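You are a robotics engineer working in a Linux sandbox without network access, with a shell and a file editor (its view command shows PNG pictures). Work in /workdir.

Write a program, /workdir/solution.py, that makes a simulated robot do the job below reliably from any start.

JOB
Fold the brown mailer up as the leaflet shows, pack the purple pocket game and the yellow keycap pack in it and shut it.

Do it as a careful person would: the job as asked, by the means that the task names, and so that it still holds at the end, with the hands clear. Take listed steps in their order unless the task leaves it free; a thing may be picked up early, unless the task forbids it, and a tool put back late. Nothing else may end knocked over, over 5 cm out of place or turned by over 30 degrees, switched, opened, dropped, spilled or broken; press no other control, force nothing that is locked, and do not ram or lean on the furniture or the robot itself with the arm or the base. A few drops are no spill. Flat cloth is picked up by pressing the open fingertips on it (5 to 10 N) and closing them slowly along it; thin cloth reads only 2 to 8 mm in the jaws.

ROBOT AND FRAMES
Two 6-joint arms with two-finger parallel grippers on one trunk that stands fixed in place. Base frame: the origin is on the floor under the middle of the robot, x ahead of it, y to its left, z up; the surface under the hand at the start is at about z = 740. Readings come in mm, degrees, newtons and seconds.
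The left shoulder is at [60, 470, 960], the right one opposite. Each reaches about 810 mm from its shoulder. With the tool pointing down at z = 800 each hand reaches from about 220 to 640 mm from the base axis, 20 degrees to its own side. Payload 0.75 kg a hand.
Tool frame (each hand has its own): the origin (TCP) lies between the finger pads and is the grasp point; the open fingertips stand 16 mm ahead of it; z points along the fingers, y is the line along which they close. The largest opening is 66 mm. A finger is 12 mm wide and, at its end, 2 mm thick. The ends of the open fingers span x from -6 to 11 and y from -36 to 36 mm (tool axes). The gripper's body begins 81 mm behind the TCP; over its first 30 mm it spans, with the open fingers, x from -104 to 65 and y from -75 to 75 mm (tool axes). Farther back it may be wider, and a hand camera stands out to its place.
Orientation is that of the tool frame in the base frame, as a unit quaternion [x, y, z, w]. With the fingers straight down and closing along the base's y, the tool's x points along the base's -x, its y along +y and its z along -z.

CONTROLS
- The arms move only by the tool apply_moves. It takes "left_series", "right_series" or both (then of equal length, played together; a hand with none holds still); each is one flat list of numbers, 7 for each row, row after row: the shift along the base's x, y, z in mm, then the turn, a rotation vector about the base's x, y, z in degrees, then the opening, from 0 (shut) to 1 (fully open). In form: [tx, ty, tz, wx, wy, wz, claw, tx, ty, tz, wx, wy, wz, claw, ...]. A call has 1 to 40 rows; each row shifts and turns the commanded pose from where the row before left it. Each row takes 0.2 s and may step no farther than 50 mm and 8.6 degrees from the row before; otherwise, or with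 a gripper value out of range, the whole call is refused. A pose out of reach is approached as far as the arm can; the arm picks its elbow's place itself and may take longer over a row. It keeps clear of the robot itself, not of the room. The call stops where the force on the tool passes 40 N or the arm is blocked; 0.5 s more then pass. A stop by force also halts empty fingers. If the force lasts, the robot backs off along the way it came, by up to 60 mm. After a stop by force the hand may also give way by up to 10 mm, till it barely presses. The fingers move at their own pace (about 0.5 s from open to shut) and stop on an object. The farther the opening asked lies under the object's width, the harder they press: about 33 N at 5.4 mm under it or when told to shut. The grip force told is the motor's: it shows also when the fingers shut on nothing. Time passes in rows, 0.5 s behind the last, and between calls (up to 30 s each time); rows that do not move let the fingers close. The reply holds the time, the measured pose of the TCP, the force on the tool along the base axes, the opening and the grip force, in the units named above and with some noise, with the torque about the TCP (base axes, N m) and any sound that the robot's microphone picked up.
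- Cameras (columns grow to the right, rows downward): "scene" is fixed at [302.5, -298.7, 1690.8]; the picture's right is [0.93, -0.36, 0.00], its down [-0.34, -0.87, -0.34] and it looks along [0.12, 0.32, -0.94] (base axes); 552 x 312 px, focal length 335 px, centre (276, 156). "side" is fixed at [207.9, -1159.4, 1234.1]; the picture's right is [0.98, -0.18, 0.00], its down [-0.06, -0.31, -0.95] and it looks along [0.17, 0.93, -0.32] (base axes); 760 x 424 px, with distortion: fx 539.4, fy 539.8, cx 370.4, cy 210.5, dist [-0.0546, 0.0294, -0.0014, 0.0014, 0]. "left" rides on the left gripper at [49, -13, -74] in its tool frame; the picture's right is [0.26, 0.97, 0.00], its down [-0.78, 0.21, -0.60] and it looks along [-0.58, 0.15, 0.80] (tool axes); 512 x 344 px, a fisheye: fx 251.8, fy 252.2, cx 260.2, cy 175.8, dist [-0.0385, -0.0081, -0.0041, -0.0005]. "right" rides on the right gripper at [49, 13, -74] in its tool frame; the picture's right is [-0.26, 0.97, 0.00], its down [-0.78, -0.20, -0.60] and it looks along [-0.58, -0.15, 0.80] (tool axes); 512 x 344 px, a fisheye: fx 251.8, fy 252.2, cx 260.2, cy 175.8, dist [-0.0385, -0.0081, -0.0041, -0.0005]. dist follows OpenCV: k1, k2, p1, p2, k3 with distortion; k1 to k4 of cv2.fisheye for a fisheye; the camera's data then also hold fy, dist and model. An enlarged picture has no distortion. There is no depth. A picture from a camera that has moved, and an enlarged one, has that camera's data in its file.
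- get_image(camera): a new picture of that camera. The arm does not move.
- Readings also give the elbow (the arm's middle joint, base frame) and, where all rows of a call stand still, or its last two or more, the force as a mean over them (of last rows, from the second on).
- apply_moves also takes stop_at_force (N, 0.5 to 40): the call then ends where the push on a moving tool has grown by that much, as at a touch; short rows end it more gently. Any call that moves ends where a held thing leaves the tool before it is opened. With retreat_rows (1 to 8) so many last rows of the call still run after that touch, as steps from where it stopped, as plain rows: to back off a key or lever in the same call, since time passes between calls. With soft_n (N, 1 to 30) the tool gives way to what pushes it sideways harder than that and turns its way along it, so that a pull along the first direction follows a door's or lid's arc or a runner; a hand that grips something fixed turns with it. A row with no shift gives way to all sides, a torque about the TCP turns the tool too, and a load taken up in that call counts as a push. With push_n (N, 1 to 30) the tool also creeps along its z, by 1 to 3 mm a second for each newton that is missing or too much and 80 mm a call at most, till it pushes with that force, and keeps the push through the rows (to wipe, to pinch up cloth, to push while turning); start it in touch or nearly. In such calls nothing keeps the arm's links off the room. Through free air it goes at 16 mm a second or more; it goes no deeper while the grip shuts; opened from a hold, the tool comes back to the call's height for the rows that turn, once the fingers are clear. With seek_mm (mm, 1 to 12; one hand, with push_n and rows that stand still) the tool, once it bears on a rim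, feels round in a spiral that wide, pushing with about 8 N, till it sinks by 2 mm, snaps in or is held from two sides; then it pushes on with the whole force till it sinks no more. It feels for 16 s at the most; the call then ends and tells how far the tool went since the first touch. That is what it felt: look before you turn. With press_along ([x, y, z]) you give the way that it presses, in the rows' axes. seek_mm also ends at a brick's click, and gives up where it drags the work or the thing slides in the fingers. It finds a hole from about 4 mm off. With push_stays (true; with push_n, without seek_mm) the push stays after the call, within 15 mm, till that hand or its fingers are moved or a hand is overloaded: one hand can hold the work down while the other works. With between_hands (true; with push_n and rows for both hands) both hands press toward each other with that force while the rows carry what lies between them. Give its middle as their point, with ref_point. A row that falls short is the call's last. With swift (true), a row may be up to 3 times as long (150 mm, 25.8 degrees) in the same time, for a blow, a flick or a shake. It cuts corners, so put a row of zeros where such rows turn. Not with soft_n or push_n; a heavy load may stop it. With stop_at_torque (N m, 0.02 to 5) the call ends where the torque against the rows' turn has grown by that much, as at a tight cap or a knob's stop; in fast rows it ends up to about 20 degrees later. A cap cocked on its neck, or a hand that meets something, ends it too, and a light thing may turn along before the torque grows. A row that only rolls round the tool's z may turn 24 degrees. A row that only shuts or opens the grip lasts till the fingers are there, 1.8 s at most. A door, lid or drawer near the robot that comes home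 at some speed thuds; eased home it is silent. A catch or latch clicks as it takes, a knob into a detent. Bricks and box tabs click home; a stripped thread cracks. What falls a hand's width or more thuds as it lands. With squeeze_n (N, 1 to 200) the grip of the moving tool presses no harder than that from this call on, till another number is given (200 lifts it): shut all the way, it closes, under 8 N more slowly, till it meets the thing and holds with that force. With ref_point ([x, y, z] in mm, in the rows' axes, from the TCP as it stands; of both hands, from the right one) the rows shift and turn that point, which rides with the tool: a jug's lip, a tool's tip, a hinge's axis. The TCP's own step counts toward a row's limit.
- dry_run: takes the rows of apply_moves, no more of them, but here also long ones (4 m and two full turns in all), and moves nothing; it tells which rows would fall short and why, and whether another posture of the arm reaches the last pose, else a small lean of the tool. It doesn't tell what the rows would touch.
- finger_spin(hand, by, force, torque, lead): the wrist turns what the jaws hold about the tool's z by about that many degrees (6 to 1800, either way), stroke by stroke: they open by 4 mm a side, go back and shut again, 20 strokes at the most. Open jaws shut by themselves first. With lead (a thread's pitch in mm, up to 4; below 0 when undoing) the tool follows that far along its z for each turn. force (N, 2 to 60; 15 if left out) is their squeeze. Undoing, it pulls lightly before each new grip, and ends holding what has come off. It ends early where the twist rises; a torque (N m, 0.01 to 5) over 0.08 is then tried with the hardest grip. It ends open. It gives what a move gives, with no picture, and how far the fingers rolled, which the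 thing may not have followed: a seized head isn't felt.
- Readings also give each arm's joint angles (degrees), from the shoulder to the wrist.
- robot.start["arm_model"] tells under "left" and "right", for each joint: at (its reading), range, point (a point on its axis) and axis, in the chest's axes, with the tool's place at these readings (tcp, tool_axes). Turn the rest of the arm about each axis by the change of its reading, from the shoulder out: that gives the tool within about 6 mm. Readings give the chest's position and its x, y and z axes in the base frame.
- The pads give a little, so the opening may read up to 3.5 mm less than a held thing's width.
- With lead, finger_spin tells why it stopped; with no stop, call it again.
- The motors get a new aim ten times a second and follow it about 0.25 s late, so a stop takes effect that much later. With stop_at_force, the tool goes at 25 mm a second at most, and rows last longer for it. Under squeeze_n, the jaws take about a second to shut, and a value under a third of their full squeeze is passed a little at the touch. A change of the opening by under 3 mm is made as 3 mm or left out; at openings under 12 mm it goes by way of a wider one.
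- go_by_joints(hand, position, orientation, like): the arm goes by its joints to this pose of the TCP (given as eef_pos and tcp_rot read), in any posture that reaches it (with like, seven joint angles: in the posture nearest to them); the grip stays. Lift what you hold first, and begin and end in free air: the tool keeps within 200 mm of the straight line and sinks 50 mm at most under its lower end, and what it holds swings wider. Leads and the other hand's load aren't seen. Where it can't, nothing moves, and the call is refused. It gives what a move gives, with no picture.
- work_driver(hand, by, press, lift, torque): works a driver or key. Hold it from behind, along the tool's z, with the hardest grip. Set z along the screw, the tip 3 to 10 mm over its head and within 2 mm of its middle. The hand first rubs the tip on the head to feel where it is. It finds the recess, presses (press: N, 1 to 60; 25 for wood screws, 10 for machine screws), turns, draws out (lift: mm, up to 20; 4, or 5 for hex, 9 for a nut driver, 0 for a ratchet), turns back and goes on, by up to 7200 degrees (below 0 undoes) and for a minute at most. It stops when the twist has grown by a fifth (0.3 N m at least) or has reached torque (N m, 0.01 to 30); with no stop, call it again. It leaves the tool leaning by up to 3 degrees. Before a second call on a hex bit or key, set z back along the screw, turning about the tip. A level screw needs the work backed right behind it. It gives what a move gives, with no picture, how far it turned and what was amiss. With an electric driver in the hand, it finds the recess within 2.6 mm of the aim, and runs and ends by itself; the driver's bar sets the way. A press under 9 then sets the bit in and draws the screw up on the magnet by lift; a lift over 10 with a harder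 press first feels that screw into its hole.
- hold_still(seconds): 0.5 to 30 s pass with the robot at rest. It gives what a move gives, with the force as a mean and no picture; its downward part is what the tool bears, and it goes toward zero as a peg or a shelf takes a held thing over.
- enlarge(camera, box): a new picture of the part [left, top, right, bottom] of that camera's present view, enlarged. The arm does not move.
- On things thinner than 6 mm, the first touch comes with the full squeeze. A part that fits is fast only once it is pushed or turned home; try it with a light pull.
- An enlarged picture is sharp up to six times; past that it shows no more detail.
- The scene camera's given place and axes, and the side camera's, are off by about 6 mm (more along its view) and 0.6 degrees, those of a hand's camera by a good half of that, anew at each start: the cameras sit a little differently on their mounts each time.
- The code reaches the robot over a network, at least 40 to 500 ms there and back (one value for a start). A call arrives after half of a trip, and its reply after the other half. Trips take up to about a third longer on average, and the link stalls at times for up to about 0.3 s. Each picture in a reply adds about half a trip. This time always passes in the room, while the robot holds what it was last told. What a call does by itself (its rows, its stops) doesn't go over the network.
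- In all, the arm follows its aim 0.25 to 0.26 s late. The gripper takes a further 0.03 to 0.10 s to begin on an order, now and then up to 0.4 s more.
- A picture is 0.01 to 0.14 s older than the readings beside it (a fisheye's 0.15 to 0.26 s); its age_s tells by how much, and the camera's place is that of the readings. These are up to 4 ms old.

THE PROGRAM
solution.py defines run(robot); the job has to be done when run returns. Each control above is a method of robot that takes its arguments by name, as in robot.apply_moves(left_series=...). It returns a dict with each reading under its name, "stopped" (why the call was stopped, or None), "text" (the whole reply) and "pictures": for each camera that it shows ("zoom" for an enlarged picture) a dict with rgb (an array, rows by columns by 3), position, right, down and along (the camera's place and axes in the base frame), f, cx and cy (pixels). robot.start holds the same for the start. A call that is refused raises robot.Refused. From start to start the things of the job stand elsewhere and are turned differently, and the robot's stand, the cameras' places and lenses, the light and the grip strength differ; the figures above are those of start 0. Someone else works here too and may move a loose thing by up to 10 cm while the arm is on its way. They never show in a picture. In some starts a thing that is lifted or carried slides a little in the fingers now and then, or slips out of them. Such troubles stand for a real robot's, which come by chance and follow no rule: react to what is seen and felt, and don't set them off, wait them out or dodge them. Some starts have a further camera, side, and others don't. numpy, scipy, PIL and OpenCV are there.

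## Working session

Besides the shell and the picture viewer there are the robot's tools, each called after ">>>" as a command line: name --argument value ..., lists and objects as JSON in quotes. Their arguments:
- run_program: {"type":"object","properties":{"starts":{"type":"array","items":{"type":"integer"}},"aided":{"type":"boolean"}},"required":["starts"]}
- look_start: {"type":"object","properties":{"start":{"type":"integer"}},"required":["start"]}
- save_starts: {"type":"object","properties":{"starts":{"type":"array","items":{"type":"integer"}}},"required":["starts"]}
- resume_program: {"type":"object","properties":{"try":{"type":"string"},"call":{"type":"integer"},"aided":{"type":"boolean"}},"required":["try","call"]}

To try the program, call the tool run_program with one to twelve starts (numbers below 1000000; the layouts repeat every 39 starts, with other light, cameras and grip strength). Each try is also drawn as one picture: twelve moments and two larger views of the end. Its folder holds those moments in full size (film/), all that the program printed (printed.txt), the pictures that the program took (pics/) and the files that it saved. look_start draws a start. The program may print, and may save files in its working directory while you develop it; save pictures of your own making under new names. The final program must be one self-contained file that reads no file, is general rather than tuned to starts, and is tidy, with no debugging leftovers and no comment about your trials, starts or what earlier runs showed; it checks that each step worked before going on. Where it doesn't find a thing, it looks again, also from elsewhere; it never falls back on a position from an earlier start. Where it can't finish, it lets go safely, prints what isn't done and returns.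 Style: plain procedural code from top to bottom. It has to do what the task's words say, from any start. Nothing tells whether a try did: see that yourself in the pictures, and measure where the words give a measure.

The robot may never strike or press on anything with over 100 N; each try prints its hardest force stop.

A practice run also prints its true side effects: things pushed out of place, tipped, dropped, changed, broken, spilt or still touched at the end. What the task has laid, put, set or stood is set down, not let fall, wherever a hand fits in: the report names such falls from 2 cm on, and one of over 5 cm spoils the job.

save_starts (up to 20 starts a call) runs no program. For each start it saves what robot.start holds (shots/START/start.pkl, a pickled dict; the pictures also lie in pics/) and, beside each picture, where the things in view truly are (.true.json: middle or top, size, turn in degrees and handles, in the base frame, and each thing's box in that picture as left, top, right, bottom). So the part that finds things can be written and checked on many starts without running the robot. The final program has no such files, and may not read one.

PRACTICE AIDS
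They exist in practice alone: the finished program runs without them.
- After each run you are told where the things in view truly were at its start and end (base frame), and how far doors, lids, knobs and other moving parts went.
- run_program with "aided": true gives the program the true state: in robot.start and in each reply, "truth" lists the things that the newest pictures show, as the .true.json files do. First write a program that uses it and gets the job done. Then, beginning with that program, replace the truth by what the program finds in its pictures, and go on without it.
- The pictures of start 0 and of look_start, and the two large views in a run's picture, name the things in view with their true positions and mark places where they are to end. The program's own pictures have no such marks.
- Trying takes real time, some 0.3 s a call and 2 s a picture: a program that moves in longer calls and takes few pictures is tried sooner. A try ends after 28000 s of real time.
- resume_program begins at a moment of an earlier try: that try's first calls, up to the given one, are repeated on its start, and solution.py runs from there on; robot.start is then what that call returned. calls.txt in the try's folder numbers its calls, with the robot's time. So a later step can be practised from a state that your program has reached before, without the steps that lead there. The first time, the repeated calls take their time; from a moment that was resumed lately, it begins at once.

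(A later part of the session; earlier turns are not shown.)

```bash
cd /workdir; cat dev/p1_model.py dev/p3_arm.py
```

```text
import re

import cv2
import numpy as np
from scipy.spatial.transform import Rotation as Rot

TABLE = 740.0
CARD = 3.0
HANDS = ("left", "right")
SIDE = {"left": 1, "right": -1}


# ---------------------------------------------------------------- geometry

def rx(degrees):
    return Rot.from_euler("x", degrees, degrees=True).as_matrix()


def ry(degrees):
    return Rot.from_euler("y", degrees, degrees=True).as_matrix()


def rz(degrees):
    return Rot.from_euler("z", degrees, degrees=True).as_matrix()


def turn(vector):
    """Rotation matrix of a rotation vector in degrees."""
    return cv2.Rodrigues(np.radians(np.asarray(vector, float)))[0]


def turn_vector(matrix):
    return np.degrees(Rot.from_matrix(matrix).as_rotvec())


def frame(position=(0, 0, 0), rotation=np.eye(3)):
    pose = np.eye(4)
    pose[:3, :3] = rotation
    pose[:3, 3] = position
    return pose


def hinge(point, axis, degrees):
    rotation = turn(np.asarray(axis, float) * degrees)
    return frame(point - rotation @ point, rotation)


def carry(pose, points):
    return np.asarray(points, float) @ pose[:3, :3].T + pose[:3, 3]


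def inverse(pose):
    return frame(-pose[:3, :3].T @ pose[:3, 3], pose[:3, :3].T)


def on_table(place):
    """Frame of a thing that lies on the table at (x, y, yaw)."""
    return frame((place[0], place[1], TABLE), rz(place[2]))


# ---------------------------------------------------------------- the mailer's die-cut
# Mailer frame: u runs from the front wall to the lid, v to the left, z up from the table.

def make_panels():
    """Name -> (parent, point on the crease, axis of folding, outline in the flat blank)."""
    def both(half):
        return half + [(u, -v) for u, v in half[::-1]]

    def fore_aft(half):
        return half + [(-u, v) for u, v in half[::-1]]

    listed = [
        ("base", None, (0, 0), (1, 0), both([(52.5, 83.2), (-52.5, 83.2)])),
        ("front", "base", (-52.5, 0), (-1, 0),
         both([(-52.5, 80), (-109.5, 80), (-109.5, 10.5), (-103.5, 8.5), (-99.5, 3)])),
        ("back", "base", (52.5, 0), (1, 0), both([(109.5, 80), (52.5, 80)])),
        ("lid", "back", (109.5, 0), (1, 0), both([(211.2, 72.5), (109.5, 72.5)])),
        ("flap", "lid", (211.2, 0), (1, 0),
         both([(261.7, 45), (260, 53.3), (254.3, 61.7), (247.5, 65.8), (241, 67.2), (211.2, 67.2)])),
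    ]
    ear = [(107, 80), (105.6, 103.2), (91.5, 127.7), (60, 127.7), (55.3, 123.3), (55.3, 80)]
    for hand, s in SIDE.items():
        for name, parent, crease, outline in (
            ("front ear", "front", 80, [(-u, v) for u, v in ear]),
            ("back ear", "back", 80, ear),
            ("outer", "base", 83.2, fore_aft([(52.5, 83.2), (54, 89), (54, 140.3)])),
            ("top", hand + " outer", 140.3, fore_aft([(49.7, 140.3), (49.4, 147.1)])),
            ("inner", hand + " top", 147.1,
             fore_aft([(49.4, 147.1), (46.4, 201.7), (38.3, 201.7), (35.5, 204.5), (19.5, 204.5), (16.5, 201.7)])),
            ("wing", "lid", 72.3,
             [(204.5, 72.3), (187.7, 119.5), (155.6, 119.5), (143, 112.4), (131.6, 104), (122.3, 94.8),
              (115.7, 85.3), (112, 76), (111.7, 72.3)]),
        ):
            listed.append((hand + " " + name, parent, (0, s * crease), (0, s), [(u, s * v) for u, v in outline]))
    return {name: (parent, np.array([*point, CARD / 2]), np.cross([*away, 0], [0, 0, 1.0]), np.array(outline, float))
            for name, parent, point, away, outline in listed}


PANELS = make_panels()
SLOTS = [np.array([(u + du, v + dv) for du, dv in ((11, 2.3), (11, -2.3), (-11, -2.3), (-11, 2.3))])
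         for u in (27.5, -27.5) for v in (76.6, -76.6)]


def panel_frames(folds):
    """Where each panel lies in the mailer frame, given the creases' angles."""
    frames = {}
    for name, (parent, point, axis, _) in PANELS.items():
        frames[name] = frames[parent] @ hinge(point, axis, folds.get(name, 0.0)) if parent else np.eye(4)
    return frames


def rim_samples(outline, low, high, spacing):
    """Points along both rims of a plate, each with the direction of its edge."""
    points, tangents = [], []
    for a, b in zip(outline, np.roll(outline, -1, 0)):
        length = np.linalg.norm(b - a)
        count = int(round(length / spacing))
        for k in range(count):
            for z in (low, high):
                points.append([*(a + (b - a) * (k + 0.5) / count), z])
                tangents.append([*((b - a) / length), 0])
    return np.array(points), np.array(tangents)


RIMS = {name: rim_samples(panel[3], 0, CARD, 5.0) for name, panel in PANELS.items()}


# ---------------------------------------------------------------- cameras

def camera_frame(picture):
    axes = np.column_stack([picture["right"], picture["down"], picture["along"]])
    left, _, right = np.linalg.svd(axes)
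    return frame(picture["position"], left @ right)


def pixels(picture, local):
    """Pixels of points that are given in the camera's own frame."""
    x, y, z = np.moveaxis(np.asarray(local, float), -1, 0)
    k = picture.get("dist")
    if picture.get("model") == "fisheye":
        radius = np.hypot(x, y) + 1e-9
        angle = np.minimum(np.arctan2(radius, z), 1.45)
        t = angle ** 2
        scale = angle * (1 + t * (k[0] + t * (k[1] + t * (k[2] + t * k[3])))) / radius
        a, b = x * scale, y * scale
    else:
        z = np.maximum(z, 1.0)
        a, b = x / z, y / z
        if k is not None:
            t = np.minimum(a * a + b * b, 2.0)
            scale = 1 + t * (k[0] + t * (k[1] + t * k[4]))
            a, b = (a * scale + 2 * k[2] * a * b + k[3] * (t + 2 * a * a),
                    b * scale + k[2] * (t + 2 * b * b) + 2 * k[3] * a * b)
    return np.stack([a * picture["f"] + picture["cx"], b * picture.get("fy", picture["f"]) + picture["cy"]], -1)


def sample(image, places):
    places = np.clip(places, -9, 9999).astype(np.float32)
    return cv2.remap(image, places[..., 0], places[..., 1], cv2.INTER_LINEAR)


def tint(rgb):
    """Above zero on card, below zero on the green table, about zero on the grey robot."""
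    rgb = rgb.astype(np.float32)
    return (rgb[..., 0] - rgb[..., 1]) / (rgb.sum(-1) + 30)


# ---------------------------------------------------------------- the arms
# A hand's pose is that of its fingertips; "true" joint angles are the readings plus their offsets.

JOINTS = [0, 1, 3, 4, 5, 6]
FRICTION = np.array([0.17, 1.0, 0.38, 0.17, 0.2, 0.21])     # degrees by which a joint trails its aim
STIFFNESS = np.array([43, 265, 227, 78, 37, 10.4])          # N m per radian
TIP = frame((0, 0, 16))
DOWN = np.diag([-1.0, 1.0, -1.0])
WIDEST = 66.0


def new_state(robot):
    start = robot.start
    state = {"robot": robot, "reply": start, "start": start, "folds": {}}
    for key in ("chain", "offset", "mount", "opening", "command", "doubt", "weight", "last"):
        state[key] = {}
    chest = frame(start["chest position"], np.array(start["chest axes"]).T)
    for hand in HANDS:
        model = start["arm_model"][hand]
        axes = np.array(model["axis"])[JOINTS]
        left, _, right = np.linalg.svd(np.array(model["tool_axes"]).T)
        state["chain"][hand] = {
            "at": np.array(model["at"])[JOINTS], "range": np.array(model["range"])[JOINTS],
            "points": carry(chest, np.array(model["point"])[JOINTS]),
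            "axes": axes / np.linalg.norm(axes, axis=1, keepdims=True) @ chest[:3, :3].T,
            "tip": chest @ frame(model["tcp"], left @ right) @ TIP}
        state["offset"][hand] = np.zeros(6)
        state["mount"][hand] = np.zeros(6)
        state["opening"][hand] = WIDEST
        state["weight"][hand] = 1.0
        guess_command(state, hand)
    return state


def forward(chain, angles):
    """Pose of the fingertips, its change per radian of each joint, and the places of the joints."""
    pose, points, axes = np.eye(4), [], []
    for point, axis, angle in zip(chain["points"], chain["axes"], angles - chain["at"]):
        points.append(pose[:3, :3] @ point + pose[:3, 3])
        axes.append(pose[:3, :3] @ axis)
        pose = pose @ hinge(point, axis, angle)
    pose = pose @ chain["tip"]
    axes, points = np.array(axes), np.array(points)
    return pose, np.vstack([np.cross(axes, pose[:3, 3] - points).T, axes.T]), points


def sag(chain, angles):
    """Degrees by which the arm's weight pulls each joint off its aim."""
    pose, jacobian, points = forward(chain, angles)
    levers = np.tile(27.0 * pose[:3, 2], (6, 1))
    levers[:2] += 1.02 * (points[2] - points[:2])
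    levers[:3] += 0.8 * (points[4] - points[:3])
    return np.degrees((jacobian[3:].T * np.cross(levers, [0, 0, -9.81e-3])).sum(1) / STIFFNESS)


def solve_joints(chain, goal, angles):
    """Joint angles for a pose; out of reach the hand leans rather than fall short."""
    weights = np.array([1, 1, 1, 60, 60, 60.0])
    low, high = chain["range"][:, 0] + 4, chain["range"][:, 1] - 4
    low[2] = 26
    angles = np.clip(angles, low, high)
    for _ in range(25):
        pose, jacobian, _ = forward(chain, angles)
        miss = weights * np.r_[goal[:3, 3] - pose[:3, 3], cv2.Rodrigues(goal[:3, :3] @ pose[:3, :3].T)[0][:, 0]]
        slope = jacobian * weights[:, None]
        for _ in range(2):
            step = np.degrees(np.linalg.solve(slope.T @ slope + 4.0 * np.eye(6), slope.T @ miss))
            slope[:, ((angles <= low) & (step < 0)) | ((angles >= high) & (step > 0))] = 0
        angles = np.clip(angles + step * min(1, 15 / (np.abs(step).max() + 1e-9)), low, high)
        if np.abs(step).max() < 0.01:
            break
    return angles


def posture(chain, goal):
    """The joint angles for a pose, with the wrist bent the usual way."""
    guess = np.array([45.0, 40, 100, 0, 55, 0])
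    for _ in range(3):
        points = forward(chain, guess)[2]
        wrist = np.linalg.norm(forward(chain, guess)[0][:3, 3] - points[4])
        miss = goal[:3, 3] - wrist * goal[:3, 2] - points[4]
        axes = forward(chain, guess)[1][3:, :3].T
        guess[:3] += np.clip(np.degrees(np.linalg.lstsq(np.cross(axes, points[4] - points[:3]).T, miss, rcond=0.02)[0]), -25, 25)
    tries = [np.r_[guess[:3], forearm, bend, roll] for forearm in range(-60, 151, 30) for bend in (30, 70)
             for roll in range(-160, 161, 40)]
    return solve_joints(chain, goal, max(tries, key=lambda q: (forward(chain, q)[0][:3, :3] * goal[:3, :3]).sum()))


def read_joints(state, hand):
    return np.array(state["reply"][hand + "_joint angles"], float)[JOINTS]


def hand_pose(state, hand):
    """Where the fingertips truly are."""
    return forward(state["chain"][hand], read_joints(state, hand) + state["offset"][hand])[0]


def guess_command(state, hand, measured=False):
    """Takes the commanded pose, which no reading tells, to be the one that holds the arm where it is."""
    chain, angles = state["chain"][hand], read_joints(state, hand)
    weight = 0 if measured else state["weight"][hand]
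    state["command"][hand] = forward(chain, angles - weight * sag(chain, angles))[0] @ inverse(TIP)
    state["doubt"][hand] = np.diag(np.array([4, 4, 5, 0.7, 0.7, 0.7, 0.15]) ** 2)
    state["last"][hand] = None


def learn_command(state, hand, expected, trusted):
    """Kalman step for the commanded pose and the arm's weight, from where a free move has ended."""
    chain, angles = state["chain"][hand], read_joints(state, hand)
    pose, jacobian, _ = forward(chain, angles)
    effect = np.zeros((6, 6))
    effect[:3, :3] = np.eye(3)
    effect[3:, 3:] = np.radians(pose[:3, :3])
    effect[:3, 3:] = np.cross(effect[3:, 3:].T, pose[:3, :3] @ TIP[:3, 3]).T
    slope = np.column_stack([np.degrees(np.linalg.pinv(jacobian) @ effect), sag(chain, angles)])
    noise = np.array([0.12, 0.14, 0.14, 0.2, 0.2, 0.2]) * np.where(trusted, 1, 20)
    noise[[3, 5]] /= max(abs(np.sin(np.radians(angles[4]))), 0.01)
    doubt = state["doubt"][hand] + np.diag(np.array([0.1, 0.1, 0.1, 0.02, 0.02, 0.02, 0]) ** 2)
    spread = slope @ doubt @ slope.T + np.diag(noise ** 2)
    miss = angles - expected
    surprise = miss @ np.linalg.solve(spread, miss) / 15
    gain = doubt @ slope.T @ np.linalg.inv(spread + max(surprise - 1, 0) * np.diag(noise ** 2))
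    change, command = gain @ miss, state["command"][hand]
    state["doubt"][hand] = (np.eye(7) - gain @ slope) @ doubt
    state["command"][hand] = frame(command[:3, 3] + change[:3], command[:3, :3] @ turn(change[3:6]))
    state["weight"][hand] += change[6]


def between(start, goal, count):
    spin = turn_vector(goal[:3, :3] @ start[:3, :3].T)
    return [frame(start[:3, 3] + (goal[:3, 3] - start[:3, 3]) * k / count, turn(spin * k / count) @ start[:3, :3])
            for k in range(1, count + 1)]


def rows_needed(start, goal, step):
    spin = np.linalg.norm(turn_vector(goal[:3, :3] @ start[:3, :3].T))
    return int(max(1, np.ceil(np.linalg.norm(goal[:3, 3] - start[:3, 3]) / step), np.ceil(spin / min(7, step / 2 + 1))))


def by_joints(chain, start, goal, step):
    """A straight way for the fingertips on which the wrist turns within its range."""
    first, last = posture(chain, start), posture(chain, goal)
    count = int(max(np.abs(last - first).max() / 7, np.linalg.norm(goal[:3, 3] - start[:3, 3]) / step)) + 1
    return [frame(start[:3, 3] + (goal[:3, 3] - start[:3, 3]) * part, forward(chain, first + (last - first) * part)[0][:3, :3])
            for part in np.arange(1, count) / count] + [goal]


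def row(pose, opening=0.0, force=(0, 0, 0)):
    """A fingertip pose with the opening and the force that the tips are to put on what they touch."""
    return pose, float(opening), np.array(force, float)


def plan_aims(state, hand, path):
    """Joint aims for the rows: each leads its joint by its friction, its weight and the force wanted."""
    chain, offset = state["chain"][hand], state["offset"][hand]
    angles = read_joints(state, hand)
    lead, aims = np.zeros(6), []
    for pose, _, force in path:
        wanted = solve_joints(chain, pose, angles + offset) - offset
        lead = np.clip(lead + 6 * (wanted - angles), -FRICTION, FRICTION)
        angles = wanted
        load = np.degrees(forward(chain, angles + offset)[1][:3].T @ force / 1000 / STIFFNESS)
        rest = angles + load - state["weight"][hand] * sag(chain, angles)
        aims.append(rest + lead)
    return aims + [aims[-1], aims[-1], rest], angles, np.abs(lead) > 0.99 * FRICTION


def play(state, paths, touching, options):
    """Sends the paths to the arms; returns how many of their rows were done."""
    count = len(next(iter(paths.values())))
    plans = {hand: plan_aims(state, hand, path) for hand, path in paths.items()}
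    tools = {hand: [state["command"][hand]] + [forward(state["chain"][hand], aim)[0] @ inverse(TIP) for aim in plan[0]]
             for hand, plan in plans.items()}
    rows, source = {hand: [] for hand in paths}, []
    for k in range(count + 3):
        moves = {hand: np.r_[tool[k + 1][:3, 3] - tool[k][:3, 3],
                             turn_vector(tool[k + 1][:3, :3] @ tool[k][:3, :3].T)] for hand, tool in tools.items()}
        parts = int(max(max(np.linalg.norm(m[:3]) / 48, np.linalg.norm(m[3:]) / 8.3) for m in moves.values())) + 1
        source += [min(k, count - 1)] * parts
        for hand, step in moves.items():
            rows[hand] += [[*(step / parts), np.clip(paths[hand][source[-1]][1] / WIDEST, 0, 1)]] * parts
    for first in range(0, len(source), 40):
        series = {hand + "_series": np.ravel(rows[hand][first:first + 40]).tolist() for hand in rows}
        state["reply"] = state["robot"].apply_moves(**series, **options)
        stopped = state["reply"]["stopped"]
        if stopped:
            number = re.search(r"row (\d+)", stopped)
            done = source[min(first + int(number.group(1)) - 1 if number else first, len(source) - 1)]
            for hand in HANDS:
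                guess_command(state, hand, "measured one" in stopped)
            for hand, path in paths.items():
                state["opening"][hand] = path[done][1]
            return done
    for hand, (_, wanted, moved) in plans.items():
        state["command"][hand] = tools[hand][-1]
        state["last"][hand] = paths[hand][-1]
        state["opening"][hand] = paths[hand][-1][1]
        if hand not in touching and not paths[hand][-1][2].any():
            learn_command(state, hand, wanted, moved)
    return count


def follow(state, paths, touching=(), carrying=False, **options):
    """Plays rows for one hand or both; a hand in touching may be held up by what it touches."""
    for _ in range(4):
        count = max(len(path) for path in paths.values())
        paths = {hand: list(path) + [path[-1]] * (count - len(path)) for hand, path in paths.items()}
        resting = {hand: [last] for hand, last in state["last"].items() if last and hand not in paths}
        done = play(state, paths, touching, options)
        if done == count:
            return True
        if carrying or "left the tool" not in state["reply"]["stopped"]:
            break
        paths, touching = {**resting, **{hand: path[done:] for hand, path in paths.items()}}, HANDS
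    return False


def route(state, hand, stops, step):
    """Rows from where the hand was last sent through the stops, step mm apart."""
    pose, opening, force = state["last"][hand] or row(hand_pose(state, hand), state["opening"][hand])
    path = []
    for goal, goal_opening, goal_force in stops:
        poses = between(pose, goal, rows_needed(pose, goal, step))
        if np.linalg.norm(turn_vector(goal[:3, :3] @ pose[:3, :3].T)) > 50:
            poses = by_joints(state["chain"][hand], pose, goal, step)
        for k, between_pose in enumerate(poses, 1):
            path.append((between_pose, goal_opening, force + (goal_force - force) * k / len(poses)))
        pose, force = goal, goal_force
    return path


def move(state, step=30, touching=(), **stops):
    return follow(state, {hand: route(state, hand, way, step) for hand, way in stops.items()}, touching)
```

```bash
cd /workdir; cat dev/p4_moves.py dev/side.py dev/ears.py dev/e23.py dev/mk.sh
```

```text
# ---------------------------------------------------------------- poses in the mailer frame

def lean(hand, outward=0.0, away=0.0, roll=0.0):
    """Tool axes: rolled, then leaning away from the robot and out to the hand's own side (degrees)."""
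    return rx(-SIDE[hand] * outward) @ ry(away) @ rz(SIDE[hand] * roll) @ DOWN


def finger_at(point, rotation, opening, toward):
    """Pose that puts one fingertip on the point; the other finger lies toward the given direction."""
    side = np.sign(rotation[:, 1] @ np.asarray(toward, float))
    return frame(np.asarray(point, float) + side * rotation[:, 1] * opening / 2, rotation)


def about_crease(name, angle):
    """Motion of a panel, whose parent lies flat, from flat to that angle."""
    return hinge(PANELS[name][1], PANELS[name][2], angle)


def shifted(pose, shift):
    return frame(pose[:3, 3] + np.asarray(shift, float), pose[:3, :3])


def at(state, pose, opening=0.0, force=(0, 0, 0)):
    """A row whose pose and force are given in the mailer frame."""
    mailer = on_table(state["place"])
    return row(mailer @ pose, opening, mailer[:3, :3] @ np.asarray(force, float))


def steps(*keys, count=6):
    """Values in between the given tuples of numbers."""
    return [value for a, b in zip(keys, keys[1:]) for value in np.linspace(a, b, count + 1)[1:]]


def rest(state, seconds):
    state["reply"] = state["robot"].hold_still(seconds=seconds)


def press_down(state, hand, pose, opening, force):
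    """Sets the fingertips down from just above the pose and presses there."""
    path = route(state, hand, [at(state, shifted(pose, (0, 0, 8)), opening)], 8)
    state["last"][hand] = path[-1]
    path += route(state, hand, [at(state, pose, opening)], 3)
    path += [at(state, pose, opening, (0, 0, -force * part)) for part in (0.3, 0.65, 1)]
    return follow(state, {hand: path}, HANDS)


def hook_pose(name, spot, rotation, angle, opening):
    """The inner finger stands on the spot; the hand is turned about it like the panel."""
    axis = PANELS[name][2]
    return finger_at((*spot, CARD - 1), turn(axis * angle) @ rotation, opening, np.cross([0, 0, 1], axis))


def hook(state, hand, name, edge, rotation, angle, gap=5.0):
    """Raises a flat panel: one fingertip pins the card by the crease, the other lifts the free edge."""
    outward = np.cross([0, 0, 1], PANELS[name][2])
    spot = np.array(edge) + outward[:2] * (gap - WIDEST)
    flat = hook_pose(name, spot, rotation, -2.6, WIDEST)
    move(state, **{hand: [at(state, shifted(flat, (0, 0, 30)), WIDEST)]})
    press_down(state, hand, flat, WIDEST, 18); log = [tips(state, hand, outward)]
    path = [at(state, shifted(flat, -outward * gap / 2 * part), 15, (0, 0, -18)) for part in (0, 0.3, 0.6, 1, 1)]
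    follow(state, {hand: path}, HANDS, squeeze_n=9); log += [tips(state, hand, outward)]
    width = state["reply"][hand + "_width"]
    poses = [hook_pose(name, spot, rotation, a, width) for a, in steps((-2.6,), (angle,), count=11)]
    follow(state, {hand: [at(state, pose, 15, (0, 0, -15)) for pose in poses]}, HANDS); log += [tips(state, hand, outward), now(state, name)]
    rest(state, 4)
    path = [at(state, poses[-1], WIDEST, (0, 0, -8))] * 3
    follow(state, {hand: path + [at(state, shifted(poses[-1], (0, 0, up)), WIDEST) for up in (0, 6, 20, 35)]}, HANDS, squeeze_n=200)
    print('hook', name, *log, 'rest', now(state, name), trueplace(state['reply']))


def slide(state, hand, grip, opening, goal, also=None):
    """Slides the mailer to the goal under the fingertips, which already press on it."""
    start, goal = np.array(state["place"], float), np.array(goal, float)
    reach = np.linalg.norm(goal[:2] - start[:2]) + 2.5 * abs(goal[2] - start[2])
    paths = {hand: [at(state, grip, opening, (0, 0, -7))]}
    for place in steps(start, goal, count=int(reach / 7) + 2):
        state["place"] = place
        pose = on_table(place) @ grip
        way = pose[:3, 3] - paths[hand][-1][0][:3, 3]
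        paths[hand].append(row(pose, opening, 3.5 * way / (np.linalg.norm(way) + 1e-6) + [0, 0, -7]))
        for other, (held, held_opening) in (also or {}).items():
            paths.setdefault(other, []).append(at(state, held, held_opening))
    paths[hand].append(at(state, grip, opening, (0, 0, -7)))
    return follow(state, paths, HANDS)


def wing_grip(hand, back, wing, reach):
    """Jaws astride the hand's own lid wing, with the tips that far from its crease."""
    grip = frame((178, SIDE[hand] * (72.3 + reach), CARD / 2), rz(-SIDE[hand] * 24) @ lean(hand, 90) @ rz(180))
    return panel_frames({"back": back, hand + " wing": wing})[hand + " wing"] @ grip


WEDGE = np.array([(x * (6 + 0.31 * back) + 1, y * (1.5 + 0.43 * back), -back)
                  for back in range(0, 44, 2) for x in (-1, 0, 1) for y in (-1, 0, 1)])


def against(folds, name, spot, rotation, clear=0.0):
    """Pose of the shut fingers that just touch a panel's outer face, with their tips over the spot."""
    panel = panel_frames(folds)[name]
    local = WEDGE @ (panel[:3, :3].T @ rotation).T + [*spot, 0]
    outline = PANELS[name][3].astype(np.float32)
    depth = max(point[2] for point in local if cv2.pointPolygonTest(outline, tuple(point[:2]), True) > -1)
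    return frame(carry(panel, (*spot, -depth - clear)), rotation)
def side_pose(hand, upper, opening, tilt):
    """The upper, later inner, fingertip stands at (v, z) of the hand's own side."""
    s = SIDE[hand]
    rotation = lean(hand, tilt, np.interp(tilt, (8, 18, 30), (-30, -20, -8)))
    return finger_at((-1, s * upper[0], upper[1]), rotation, opening, rx(-s * tilt) @ (0, s, 0)), opening


def inner_spot(outer, top, inner, along):
    """(v, z) of a point on the inner wall's outer face, that far from its crease."""
    frames = panel_frames({"left outer": outer, "left top": top, "left inner": inner})
    return carry(frames["left inner"], (0, 147.1 + along, 0))[1:]


def carry_pose(hand, outer, top, inner, opening, tilt):
    """The upper finger bears the inner wall's free edge, and further on its face."""
    slope = np.radians(max(outer + top + inner, 113 - tilt))
    tip = inner_spot(outer, top, inner, 54.6) - 12 * np.array([np.cos(slope), np.sin(slope)])
    return side_pose(hand, tip, opening, tilt)


def roll_pose(hand, top, inner, along, tilt):
    """One fingertip backs the outer wall, the other bears on the inner wall."""
    upper = inner_spot(90, top, inner, along)
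    return side_pose(hand, upper, (84.7 - upper[0]) / np.cos(np.radians(tilt)), tilt)


CARRY_KEYS = [(0, 1, 15, 0, 48), (3, 5, 21, 0, 50), (15, 9, 24, 0, 54), (35, 14, 28, 10, 56), (60, 23, 32, 45, 52),
              (80, 31, 36, 60, 45), (88, 40, 38, 56, 32)]
ROLL_KEYS = [(48, 40, 40, 24), (68, 40, 37, 15), (88, 40, 37, 7), (94, 55, 37, 3), (80, 85, 32, 3), (74, 103, 31, 3),
             (90, 90, 37, 2)]


def floor_hold(hand):
    return frame((-4, SIDE[hand] * 91, 3.5), lean(hand, -2.5, -8, 180))


def ear_pose(hand, wall, inner, outer, v, z=38, tilt=66, trail=0):
    """Jaws from the side; the fingertips stand inner and outer mm inside the wall's middle plane."""
    sign, yaw = {"front": (-1, 7 + 0.4 * trail), "back": (1, -0.6 * trail)}[wall]
    rotation = rz(SIDE[hand] * yaw) @ lean(hand, tilt, 0, -90)
    return finger_at((sign * (52.5 - inner), SIDE[hand] * v, z), rotation, inner - outer, (sign, 0, 0)), inner - outer


def ear_keys():
    keys = []
    for angle in range(-30, 91, 10):
        radius, height, tilt, trail, opening = (np.interp(angle, (35, 90), ends) for ends in
                                                ((41, 33), (17, 38), (50, 66), (15, 0), (20, 48)))
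        inner = radius * np.sin(np.radians(angle))
        keys.append((inner, inner - opening, 81.5 + radius * np.cos(np.radians(angle)), height, tilt, trail))
    return keys


def fold_ear(state, hand, wall):
    def key(*values):
        return at(state, *ear_pose(hand, wall, *values))

    arc = ear_keys()
    move(state, **{hand: [key(-22, -42, 165, 60, 50, 15), key(-22, -42, 125, 20, 50, 15)]}); state['robot'].get_image(camera='scene')
    follow(state, {hand: [key(*k) for k in arc[:9]]}, HANDS)
    follow(state, {hand: [key(*k) for k in arc[9:]]}, HANDS)
    inward = steps(arc[-1][:3], (31, -14, 70), (25, -6, 60), (19, -1.5, 53), (12.3, -1.5, 52), count=3)
    follow(state, {hand: [key(*k) for k in inward]}, HANDS); rp(state,'pinch',hand)
    rest(state, 4)
    outward = steps(inward[-1], (26, -1.5, 56), (33, -1.5, 72), (33, -1.5, 84), (30, -4, 110), count=3)
    follow(state, {hand: [key(*k) for k in outward] + [key(30, -4, 140, 50), key(30, -4, 170, 70)]}, HANDS); rp(state,'free',hand)


def roll(st,h):
    s=SIDE[h]; R=lean(h,0,-3,180)
    S=lambda v,z,op,t: at(st,*side_pose(h,(v,z),op,t))
    C=lambda *k: at(st,*carry_pose(h,*k))
    Q=lambda *k: at(st,*roll_pose(h,*k),(0,-s*1.5,0))
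    move(st,30,**{h:[at(st,frame((-10,s*200,100),R),0),S(215,70,0,46),S(212,12,0,46)]}); st['robot'].get_image(camera='scene')
    K=CARRY_KEYS
    follow(st,{h:[S(*k) for k in steps((212,12,0,46),(207,5,0,47),(196,4,0,48),count=3)]+[C(*k) for k in steps(*K[:4],count=4)]},HANDS); rp(st,'35',h)
    follow(st,{h:[C(*k) for k in steps(*K[3:],count=5)]},HANDS); rp(st,'88',h); ck(st,h+'b')
    K=ROLL_KEYS
    follow(st,{h:[Q(*K[0])]+[Q(*k) for k in steps(*K[:3],count=4)]},HANDS); rp(st,'128',h)
    follow(st,{h:[Q(*k) for k in steps(*K[2:4],count=4)]},HANDS); rp(st,'150',h); ck(st,h+'c')
    follow(st,{h:[Q(*k) for k in steps(*K[3:5],count=4)]},HANDS); rp(st,'165',h); print(sound(st))
    follow(st,{h:[Q(*k) for k in steps(*K[4:6],count=4)]},HANDS); rp(st,'177',h); print(sound(st))
    follow(st,{h:[Q(*k) for k in steps(*K[5:7],count=4)]},HANDS); rp(st,'180',h); print(sound(st))
    pose=roll_pose(h,*K[-1])[0]
    follow(st,{h:[at(st,pose,4)]*4},HANDS,squeeze_n=12); rp(st,'pinch',h); print(sound(st)); ck(st,h+'d')
    follow(st,{h:[at(st,pose,30)]*4},HANDS,squeeze_n=200); rp(st,'free',h)
def run(robot):
    st=load(robot,'044','lefta')
    try:
        st['place']=trueplace(st['reply'])
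        roll(st,'left')
    finally: dump()
#!/bin/bash
cd /workdir; cat dev/p[0-9]_*.py dev/dbg.py "$@" > solution.py; python3 -m py_compile solution.py
```

```bash
cd /workdir; cat dev/dbg.py dev/geo.py dev/t.py; cat dev/e24.py dev/e22.py dev/e21.py
```

```text
import pickle
OUT={}
def tdict(r):
    t=r['truth']; t=t if isinstance(t,list) else t['things']
    return {x['name'].replace('brown mailer ',''):x for x in t}
SHORT={'front wall':'F','back wall':'B','lid':'L','tuck flap':'T'}
for _h in('left','right'):
    for _n,_s in(('front ear','fe'),('back ear','be'),('outer wall','o'),('wall top','t'),('inner wall','i'),('lid wing','w')): SHORT[_h+' '+_n]=_h[0]+_s
def angs(r):
    if 'truth' not in r: return ''
    T=tdict(r); m=T.get('brown mailer',{})
    return '[%d] %s %s t%s '%(len(T),np.array(m.get('centre',[0])).astype(int),m.get('yaw',-90)+90,m.get('tilt'))+' '.join('%s:%d'%(s,T[n]['now']) for n,s in SHORT.items() if n in T and abs(T[n]['now'])>0.6)
def trueplace(r):
    T=tdict(r); m=T['brown mailer']
    return np.array([*m['centre'][:2],m['yaw']+90.])
def rep(st,tag):
    Mi=inverse(on_table(st['place']))
    print(tag.ljust(8),*[h[0].upper()+str(carry(Mi,hand_pose(st,h)[:3,3]).round().astype(int))+'f'+str(np.round(st['reply'][h+'_force']).astype(int)) for h in HANDS],angs(st['reply']),'STOP '+st['reply']['stopped'][:60] if st['reply']['stopped'] else '')
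def snap(st,tag,cam='scene',at=(0,0,30),half=220):
    if cam not in st['start']['pictures']: cam='scene'
    if cam in HANDS:
        OUT[tag]=st['robot'].get_image(camera=cam)['pictures'][cam]; return
    c=st['start']['pictures'][cam]; loc=carry(inverse(camera_frame(c))@on_table(st['place']),at); u=pixels(c,loc); H,W=c['rgb'].shape[:2]
    w=half*c['f']/np.linalg.norm(loc); h=w*H/W; u=np.clip(u,[w,h],[W-w,H-h])
    OUT[tag]=st['robot'].enlarge(camera=cam,box=[int(u[0]-w),int(u[1]-h),int(u[0]+w),int(u[1]+h)])['pictures']['zoom']
def dump(): pickle.dump(OUT,open('out.pkl','wb'))
def setup20(robot):
    st=new_state(robot); st['place']=np.array([316,-14.1,1.7])
    st['offset']={'left':np.array([-.2,.8,-1.1,-.2,2,-2.3]),'right':np.array([-1.3,.3,-.4,3.3,1.2,.3])}
    return st
def P(st,u,v,z,R=np.eye(3)): return on_table(st['place'])@frame((u,v,z),R@DOWN)
def wait(st,s): st['reply']=st['robot'].hold_still(seconds=s)
np.set_printoptions(suppress=True,linewidth=200)
def rp(st,tag,h,short=False):
    Mi=inverse(on_table(st['place'])); H=Mi@hand_pose(st,h); w=st['reply'][h+'_width']
    print(tag.ljust(6),h[0],carry(H,(0,w/2,0)).round().astype(int),carry(H,(0,-w/2,0)).round().astype(int),'w',w,st['reply'][h+'_grasp_force'],'f',np.round(st['reply'][h+'_force']).astype(int),'' if short else angs(st['reply']),st['reply']['stopped'] or '')
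import glob,os
class Count:
    def __init__(s,robot,n=0): s.r=robot; s.n=n; s.start=robot.start; s.Refused=robot.Refused
    def __getattr__(s,name):
        f=getattr(s.r,name)
        def g(**k):
            s.n+=1; return f(**k)
        return g
def ck(st,name):
    d={k:v for k,v in st.items() if k!='robot'}; d['ncalls']=st['robot'].n
    pickle.dump(d,open('ck_%s.pkl'%name,'wb')); print('CK',name,st['robot'].n,'t',st['reply'].get('clock'))
def load(robot,runno,name):
    st=pickle.load(open(glob.glob('/workdir/runs/%s_*'%runno)[0]+'/ck_%s.pkl'%name,'rb')); st['robot']=Count(robot,st['ncalls']); return st
def now(st,name):
  try: return now_(st,name)
  except KeyError: return '?'
def now_(st,name): return tdict(st['reply'])[name.replace('wing','lid wing').replace('inner','inner wall')+(' wall' if name in('front','back') else '')]['now']
def tips(st,h,outward):
    H=inverse(on_table(st['place']))@hand_pose(st,h); w=st['reply'][h+'_width']; sg=np.sign(H[:3,1]@outward)
    return ' '.join('(%.1f %.1f)'%(q@outward,q[2]) for q in (carry(H,(0,-sg*w/2,0)),carry(H,(0,sg*w/2,0))))
def lift(st,h,by=(0,0,90)):
    pose,op,_=st['last'][h]
    follow(st,{h:[row(pose,op)]+[row(shifted(pose,np.array(by)*k),op) for k in (.1,.3,.6,1)]},HANDS)
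def sound(st):
    t=st['reply']['text']; return ' '.join(l for l in t.split('\n') if 'sound' in l.lower() or 'click' in l.lower())
import pickle,sys,glob,itertools
from scipy.spatial import ConvexHull,cKDTree
for _f in sorted(glob.glob('/workdir/dev/p[0-9]_*.py')): exec(open(_f).read())
np.set_printoptions(suppress=True,linewidth=200,precision=1)
def box(x,y,d): return np.array([(a,b,-c) for a in x for b in y for c in d],float)
def pieces(hand,w):
    P={}
    for s in (1,-1):
        v=[]
        for d,xl,xh,yi,yo in ((0,-5,7,0,1.5),(56,-23,24,4.4,26),(76,-30,30,6,28),(95,-30,30,7,28)):
            v+=[(x,s*(w/2+y),-d) for x in(xl,xh) for y in(yi,yo)]
        P['f%+d'%s]=np.array(v,float)
    P['rail']=np.vstack([box((-31,31),(-25,25),(95,114)),box((-18,18),(-74,74),(95,114))])
    c=-13*SIDE[hand]
    P['cam']=box((43,65),(c-10,c+10),(86,106)); P['stalk']=box((25,50),(c-4,c+4),(96,106))
    P['prop']=box((-90,-25),(-15,15),(120,152))
    P['house']=np.vstack([box((-104,-80),(-22,22),(100,150)),box((-130,-100),(-22,22),(115,160))])
    P['base']=box((-32,32),(-32,32),(114,216))
    return P
def cloud(V,step=7):
    h=ConvexHull(V); out=[]
    for s in h.simplices:
        a,b,c=V[s]; n=int(max(np.linalg.norm(a-b),np.linalg.norm(a-c),np.linalg.norm(b-c))/step)+1
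        out+=[a+(b-a)*i/n+(c-a)*j/n for i in range(n+1) for j in range(n+1-i)]
    out=np.array(out); _,k=np.unique(np.round(out/(step*.6)),axis=0,return_index=True); return np.vstack([V,out[k]])
_C={}
def hand_cloud(hand,w):
    if hand not in _C:
        P=pieces(hand,0); cl={k:cloud(v,4 if k[0]=='f' else 9) for k,v in P.items()}
        _C[hand]=(np.vstack(list(cl.values())),np.concatenate([[k]*len(v) for k,v in cl.items()]))
    p,n=_C[hand]; p=p.copy(); p[n=='f+1',1]+=w/2; p[n=='f-1',1]-=w/2; return p,n
def panel_dist(pts,name,pose):
    L=carry(inverse(pose),pts); O=PANELS[name][3]; a=O[None]; e=(np.roll(O,-1,0)-O)[None]; d=L[:,None,:2]-a
    t=np.clip((d*e).sum(-1)/(e*e).sum(-1),0,1); dist=np.linalg.norm(d-t[...,None]*e,axis=-1).min(1)
    cr=((d[...,1]<0)!=(d[...,1]-e[...,1]<0))&(d[...,0]<e[...,0]*d[...,1]/np.where(e[...,1]==0,1e-9,e[...,1]))
    dist[cr.sum(1)%2==1]=0
    return np.hypot(dist,np.maximum(np.abs(L[:,2]-1.5)-1.5,0))
class _R: start=pickle.load(open('/workdir/shots/20/start.pkl','rb'))
ST=new_state(_R)
def joints(hand,pose,q=None):
    ch=ST['chain'][hand]; q=posture(ch,pose)
    T,_,pts=forward(ch,q); return q,np.linalg.norm(T[:3,3]-pose[:3,3])+np.linalg.norm(turn_vector(T[:3,:3]@pose[:3,:3].T)),pts
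def arm_cloud(hand,pose,w,q=None):
    q,err,pts=joints(hand,pose,q); p,n=hand_cloud(hand,w)
    return q,err,carry(pose,p),n,np.linspace(pts[2],pts[4],16)
def check(M,folds,poses,skip=(),tipskip=14):
    """poses: hand->(pose in base, opening). returns dict of clearances"""
    out={}; A={}
    for h,(pose,w) in poses.items():
        q,err,p,n,fore=A[h]=arm_cloud(h,pose,w); loc=hand_cloud(h,w)[0]; far=loc[:,2]<-tipskip
        out[h[0]+' ik']=round(err,1); out[h[0]+' q']=q.round().astype(int).tolist()
        out[h[0]+' table']=round(p[far,2].min()-TABLE)
        out[h[0]+' beam']=round(np.hypot(np.maximum(p[:,0]-178,0),np.maximum(p[:,2]-833,0)).min())
        near=[]
        for name,f in panel_frames(folds).items():
            if name in skip or abs(f[2,2]-1)<1e-6 and abs(f[2,3])<1e-6: continue
            d=panel_dist(p[far],name,M@f); k=d.argmin(); near.append((round(d[k]),name,str(n[far][k])))
        out[h[0]+' near']=sorted(near)[:3]
    if len(A)==2:
        a,b=A['left'],A['right']; t=cKDTree(b[2])
        out['hands']=round(min(t.query(a[2])[0].min(),t.query(a[4])[0].min()-35,cKDTree(a[2]).query(b[4])[0].min()-35,cKDTree(a[4]).query(b[4])[0].min()-70))
    return out
def draw(M,folds,poses,views=((0,0),(90,0),(0,90)),scale=.9,size=(400,330),title=''):
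    ims=[]
    for az,el in views:
        R=np.array([[0,-1,0],[0,0,-1],[1,0,0.]])@ry(-el)@rz(-az); c=M[:3,3]+[0,0,100]
        im=np.full((size[1],size[0],3),255,np.uint8); items=[]
        for name,f in panel_frames(folds).items():
            O=PANELS[name][3]; V=carry(M@f,np.vstack([np.c_[O,0*O[:,0]],np.c_[O,0*O[:,0]+3]])); sh=.6+.4*abs((M@f)[:3,2]@[.3,.5,.8]); items.append((V,(110*sh,170*sh,220*sh)))
        items.append((np.array([(x,y,z) for x in(100,178) for y in(-300,300) for z in(760,833)],float),(215,215,215)))
        for h,(pose,w) in poses.items():
            for k,V in pieces(h,w).items(): items.append((carry(pose,V),(200,120,90) if h=='left' else (90,160,90)))
            pts=joints(h,pose)[2]; items.append((np.vstack([p+box((-25,25),(-25,25),(-25,25)) for p in(pts[2],pts[4])]),(170,170,170)))
        for V,col in sorted(items,key=lambda it:-((it[0].mean(0)-c)@R.T)[2]):
            uv=(((V-c)@R.T)[:,:2]*scale+np.array(size)/2).astype(np.int32); H=cv2.convexHull(uv); o=im.copy(); cv2.fillConvexPoly(o,H,col); im=cv2.addWeighted(o,.6,im,.4,0); cv2.polylines(im,[H],True,(40,40,40),1,cv2.LINE_AA)
        cv2.putText(im,title,(4,14),0,.45,(0,0,255),1); ims.append(im)
    return np.hstack(ims)

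def brief(c):
    return ' '.join('%s=%s'%(k,v if 'near' not in k else [(a,b.replace('left','l').replace('right','r'),d) for a,b,d in v[:2]]) for k,v in c.items() if not (k.endswith('ik') and v<1) and not (k.endswith('beam') and v>30) and not (k.endswith('table') and v>12))
exec(open('/workdir/dev/geo.py').read()); exec(open('/workdir/dev/side.py').read())
h='left';o='right';s=1
M=on_table((385,0,0)); F={'front':85,'back':86}
for k in ('left','right'): F[k+' front ear']=F[k+' back ear']=92
H=M@floor_hold(o); skip=[h+x for x in(' inner',' outer',' top',' front ear',' back ear')]
L=[(k,*carry_pose(h,*k),k[:3]) for k in CARRY_KEYS[-1:]]
for k in ROLL_KEYS: L.append((k,*roll_pose(h,*k),(90,*k[:2])))
for tag,pose,op,f in L:
    c=check(M,{**F,h+' outer':f[0],h+' top':f[1],h+' inner':f[2]},{h:(M@pose,op),o:(H,60)},skip=skip)
    print(tag,round(op),pose[1:3,3].round(),brief({a:b for a,b in c.items() if a[0]!=o[0]}))
print(brief({a:b for a,b in c.items() if a[0]==o[0]}))
def run(robot):
    st=load(robot,'045','leftd'); h='left'
    try:
        pose=roll_pose(h,*ROLL_KEYS[-1])[0]
        follow(st,{h:[at(st,pose,30)]*4},HANDS,squeeze_n=200); rp(st,'free',h)
        print(st['reply']['text'][-500:])
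        print(carry(inverse(on_table(st['place'])),(st['command'][h]@TIP)[:3,3]),st['weight'])
        print(robot.dry_run(left_series=[0,0,-5,0,0,0,.45]*4)['text'][:600])
        snap(st,'a','side',(0,0,80),200); snap(st,'b','scene',(0,0,80),200); snap(st,'c','left'); snap(st,'d','right')
        lift(st,'right',(0,-60,120)); rp(st,'lift',h)
        follow(st,{h:[at(st,pose,30)]*2},HANDS); rp(st,'free',h)
    finally: dump()
def hold(st,h,force=26):
    s=SIDE[h]; H=frame((0,s*134,2),lean(h,33,0,90))
    move(st,30,**{h:[at(st,shifted(H,(0,s*40,90)),60),at(st,shifted(H,(0,0,25)),60)]}); press_down(st,h,H,60,force); rp(st,'hold',h)
def side(st,h):
    s=SIDE[h]; R=lean(h,0,-3,180)
    move(st,30,**{h:[at(st,frame((-10,s*185,100),R),66)]}); st['robot'].get_image(camera='scene')
    hook(st,h,h+' inner',(0,s*201.7),R,29,gap=6); ck(st,h+'a')
    S=lambda v,z,op,t: at(st,*side_pose(h,(v,z),op,t))
    move(st,30,**{h:[at(st,frame((-10,s*200,100),R),0),S(215,70,0,46),S(210,12,0,46)]})
    K=raise_keys()
    follow(st,{h:[S(*k) for k in steps((210,12,0,46),(207,7,0,46),*K[:3],count=3)]},HANDS); rp(st,'edge',h)
    follow(st,{h:[S(*k) for k in steps(*K[2:5],count=5)]},HANDS); rp(st,'under',h)
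    follow(st,{h:[S(*k) for k in steps(*K[4:],count=4)]},HANDS); rp(st,'up',h); ck(st,h+'b')
    follow(st,{h:[S(*k) for k in steps(K[-1],(86,58,12,68),(80,72,26,68),(66,89,45,62),count=3)]},HANDS); rp(st,'open',h)
    Q=lambda *k: at(st,*roll_pose(h,*k))
    follow(st,{h:[Q(*k) for k in steps((40,30,49),(65,32,46),(90,31,42),count=5)]},HANDS); rp(st,'90',h); ck(st,h+'c')
    follow(st,{h:[Q(*k) for k in steps((90,31,42),(115,30,38),(135,30,35),count=5)]},HANDS); rp(st,'135',h)
    follow(st,{h:[Q(*k) for k in steps((135,30,35),(160,33,29),count=5)]},HANDS); rp(st,'160',h)
    follow(st,{h:[Q(*k) for k in steps((160,33,29),(174,36,23),count=5)]},HANDS); rp(st,'174',h); print(sound(st))
    pose=roll_pose(h,180,37,21.6)[0]
    follow(st,{h:[at(st,pose,4)]*4},HANDS,squeeze_n=12); rp(st,'pinch',h); print(sound(st)); ck(st,h+'d'); wait(st,4)
    follow(st,{h:[at(st,pose,30)]*4},HANDS,squeeze_n=200); rp(st,'free',h)
def hold_floor(st,h,force=22):
    H=floor_hold(h)
    move(st,30,**{h:[at(st,shifted(H,(0,SIDE[h]*30,120)),60),at(st,shifted(H,(0,0,70)),60)]}); press_down(st,h,H,60,force); rp(st,'hold',h)
def run(robot):
    st=load(robot,'043','a')
    try:
        st['place']=trueplace(st['reply'])
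        lift(st,'right',(0,-30,90)); hold_floor(st,'right')
        side(st,'left')
    finally: dump()
def hold(st,h,force=26):
    s=SIDE[h]; H=frame((0,s*134,2),lean(h,33,0,90))
    move(st,30,**{h:[at(st,shifted(H,(0,s*40,90)),60),at(st,shifted(H,(0,0,25)),60)]}); press_down(st,h,H,60,force); rp(st,'hold',h)
def side(st,h):
    s=SIDE[h]; R=lean(h,0,-3,180)
    move(st,30,**{h:[at(st,frame((-10,s*185,100),R),66)]}); st['robot'].get_image(camera='scene')
    hook(st,h,h+' inner',(0,s*201.7),R,29,gap=6); ck(st,h+'a')
    S=lambda v,z,op,t: at(st,*side_pose(h,(v,z),op,t))
    move(st,30,**{h:[at(st,frame((-10,s*200,100),R),0),S(215,70,0,46),S(210,12,0,46)]})
    K=raise_keys()
    follow(st,{h:[S(*k) for k in steps((210,12,0,46),(207,7,0,46),*K[:3],count=3)]},HANDS); rp(st,'edge',h)
    follow(st,{h:[S(*k) for k in steps(*K[2:5],count=5)]},HANDS); rp(st,'under',h)
    follow(st,{h:[S(*k) for k in steps(*K[4:],count=4)]},HANDS); rp(st,'up',h); ck(st,h+'b')
    follow(st,{h:[S(*k) for k in steps(K[-1],(86,58,12,68),(80,72,26,68),(66,89,45,62),count=3)]},HANDS); rp(st,'open',h)
    Q=lambda *k: at(st,*roll_pose(h,*k))
    follow(st,{h:[Q(*k) for k in steps((40,30,49),(65,32,46),(90,31,42),count=5)]},HANDS); rp(st,'90',h); ck(st,h+'c')
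    follow(st,{h:[Q(*k) for k in steps((90,31,42),(115,30,38),(135,30,35),count=5)]},HANDS); rp(st,'135',h)
    follow(st,{h:[Q(*k) for k in steps((135,30,35),(160,33,29),count=5)]},HANDS); rp(st,'160',h)
    follow(st,{h:[Q(*k) for k in steps((160,33,29),(174,36,23),count=5)]},HANDS); rp(st,'174',h); print(sound(st))
    pose=roll_pose(h,180,37,21.6)[0]
    follow(st,{h:[at(st,pose,4)]*4},HANDS,squeeze_n=12); rp(st,'pinch',h); print(sound(st)); ck(st,h+'d'); wait(st,4)
    follow(st,{h:[at(st,pose,30)]*4},HANDS,squeeze_n=200); rp(st,'free',h)
def run(robot):
    st=load(robot,'042','a')
    try:
        st['place']=trueplace(st['reply'])
        hold(st,'right',20); lift(st,'left',(0,40,90))
        move(st,left=[at(st,frame((-60,190,150),lean('left',30,-15,-90)),46)])
        for wall in ('front','back'): fold_ear(st,'left',wall)
        ck(st,'a')
        side(st,'left')
    finally: dump()
```

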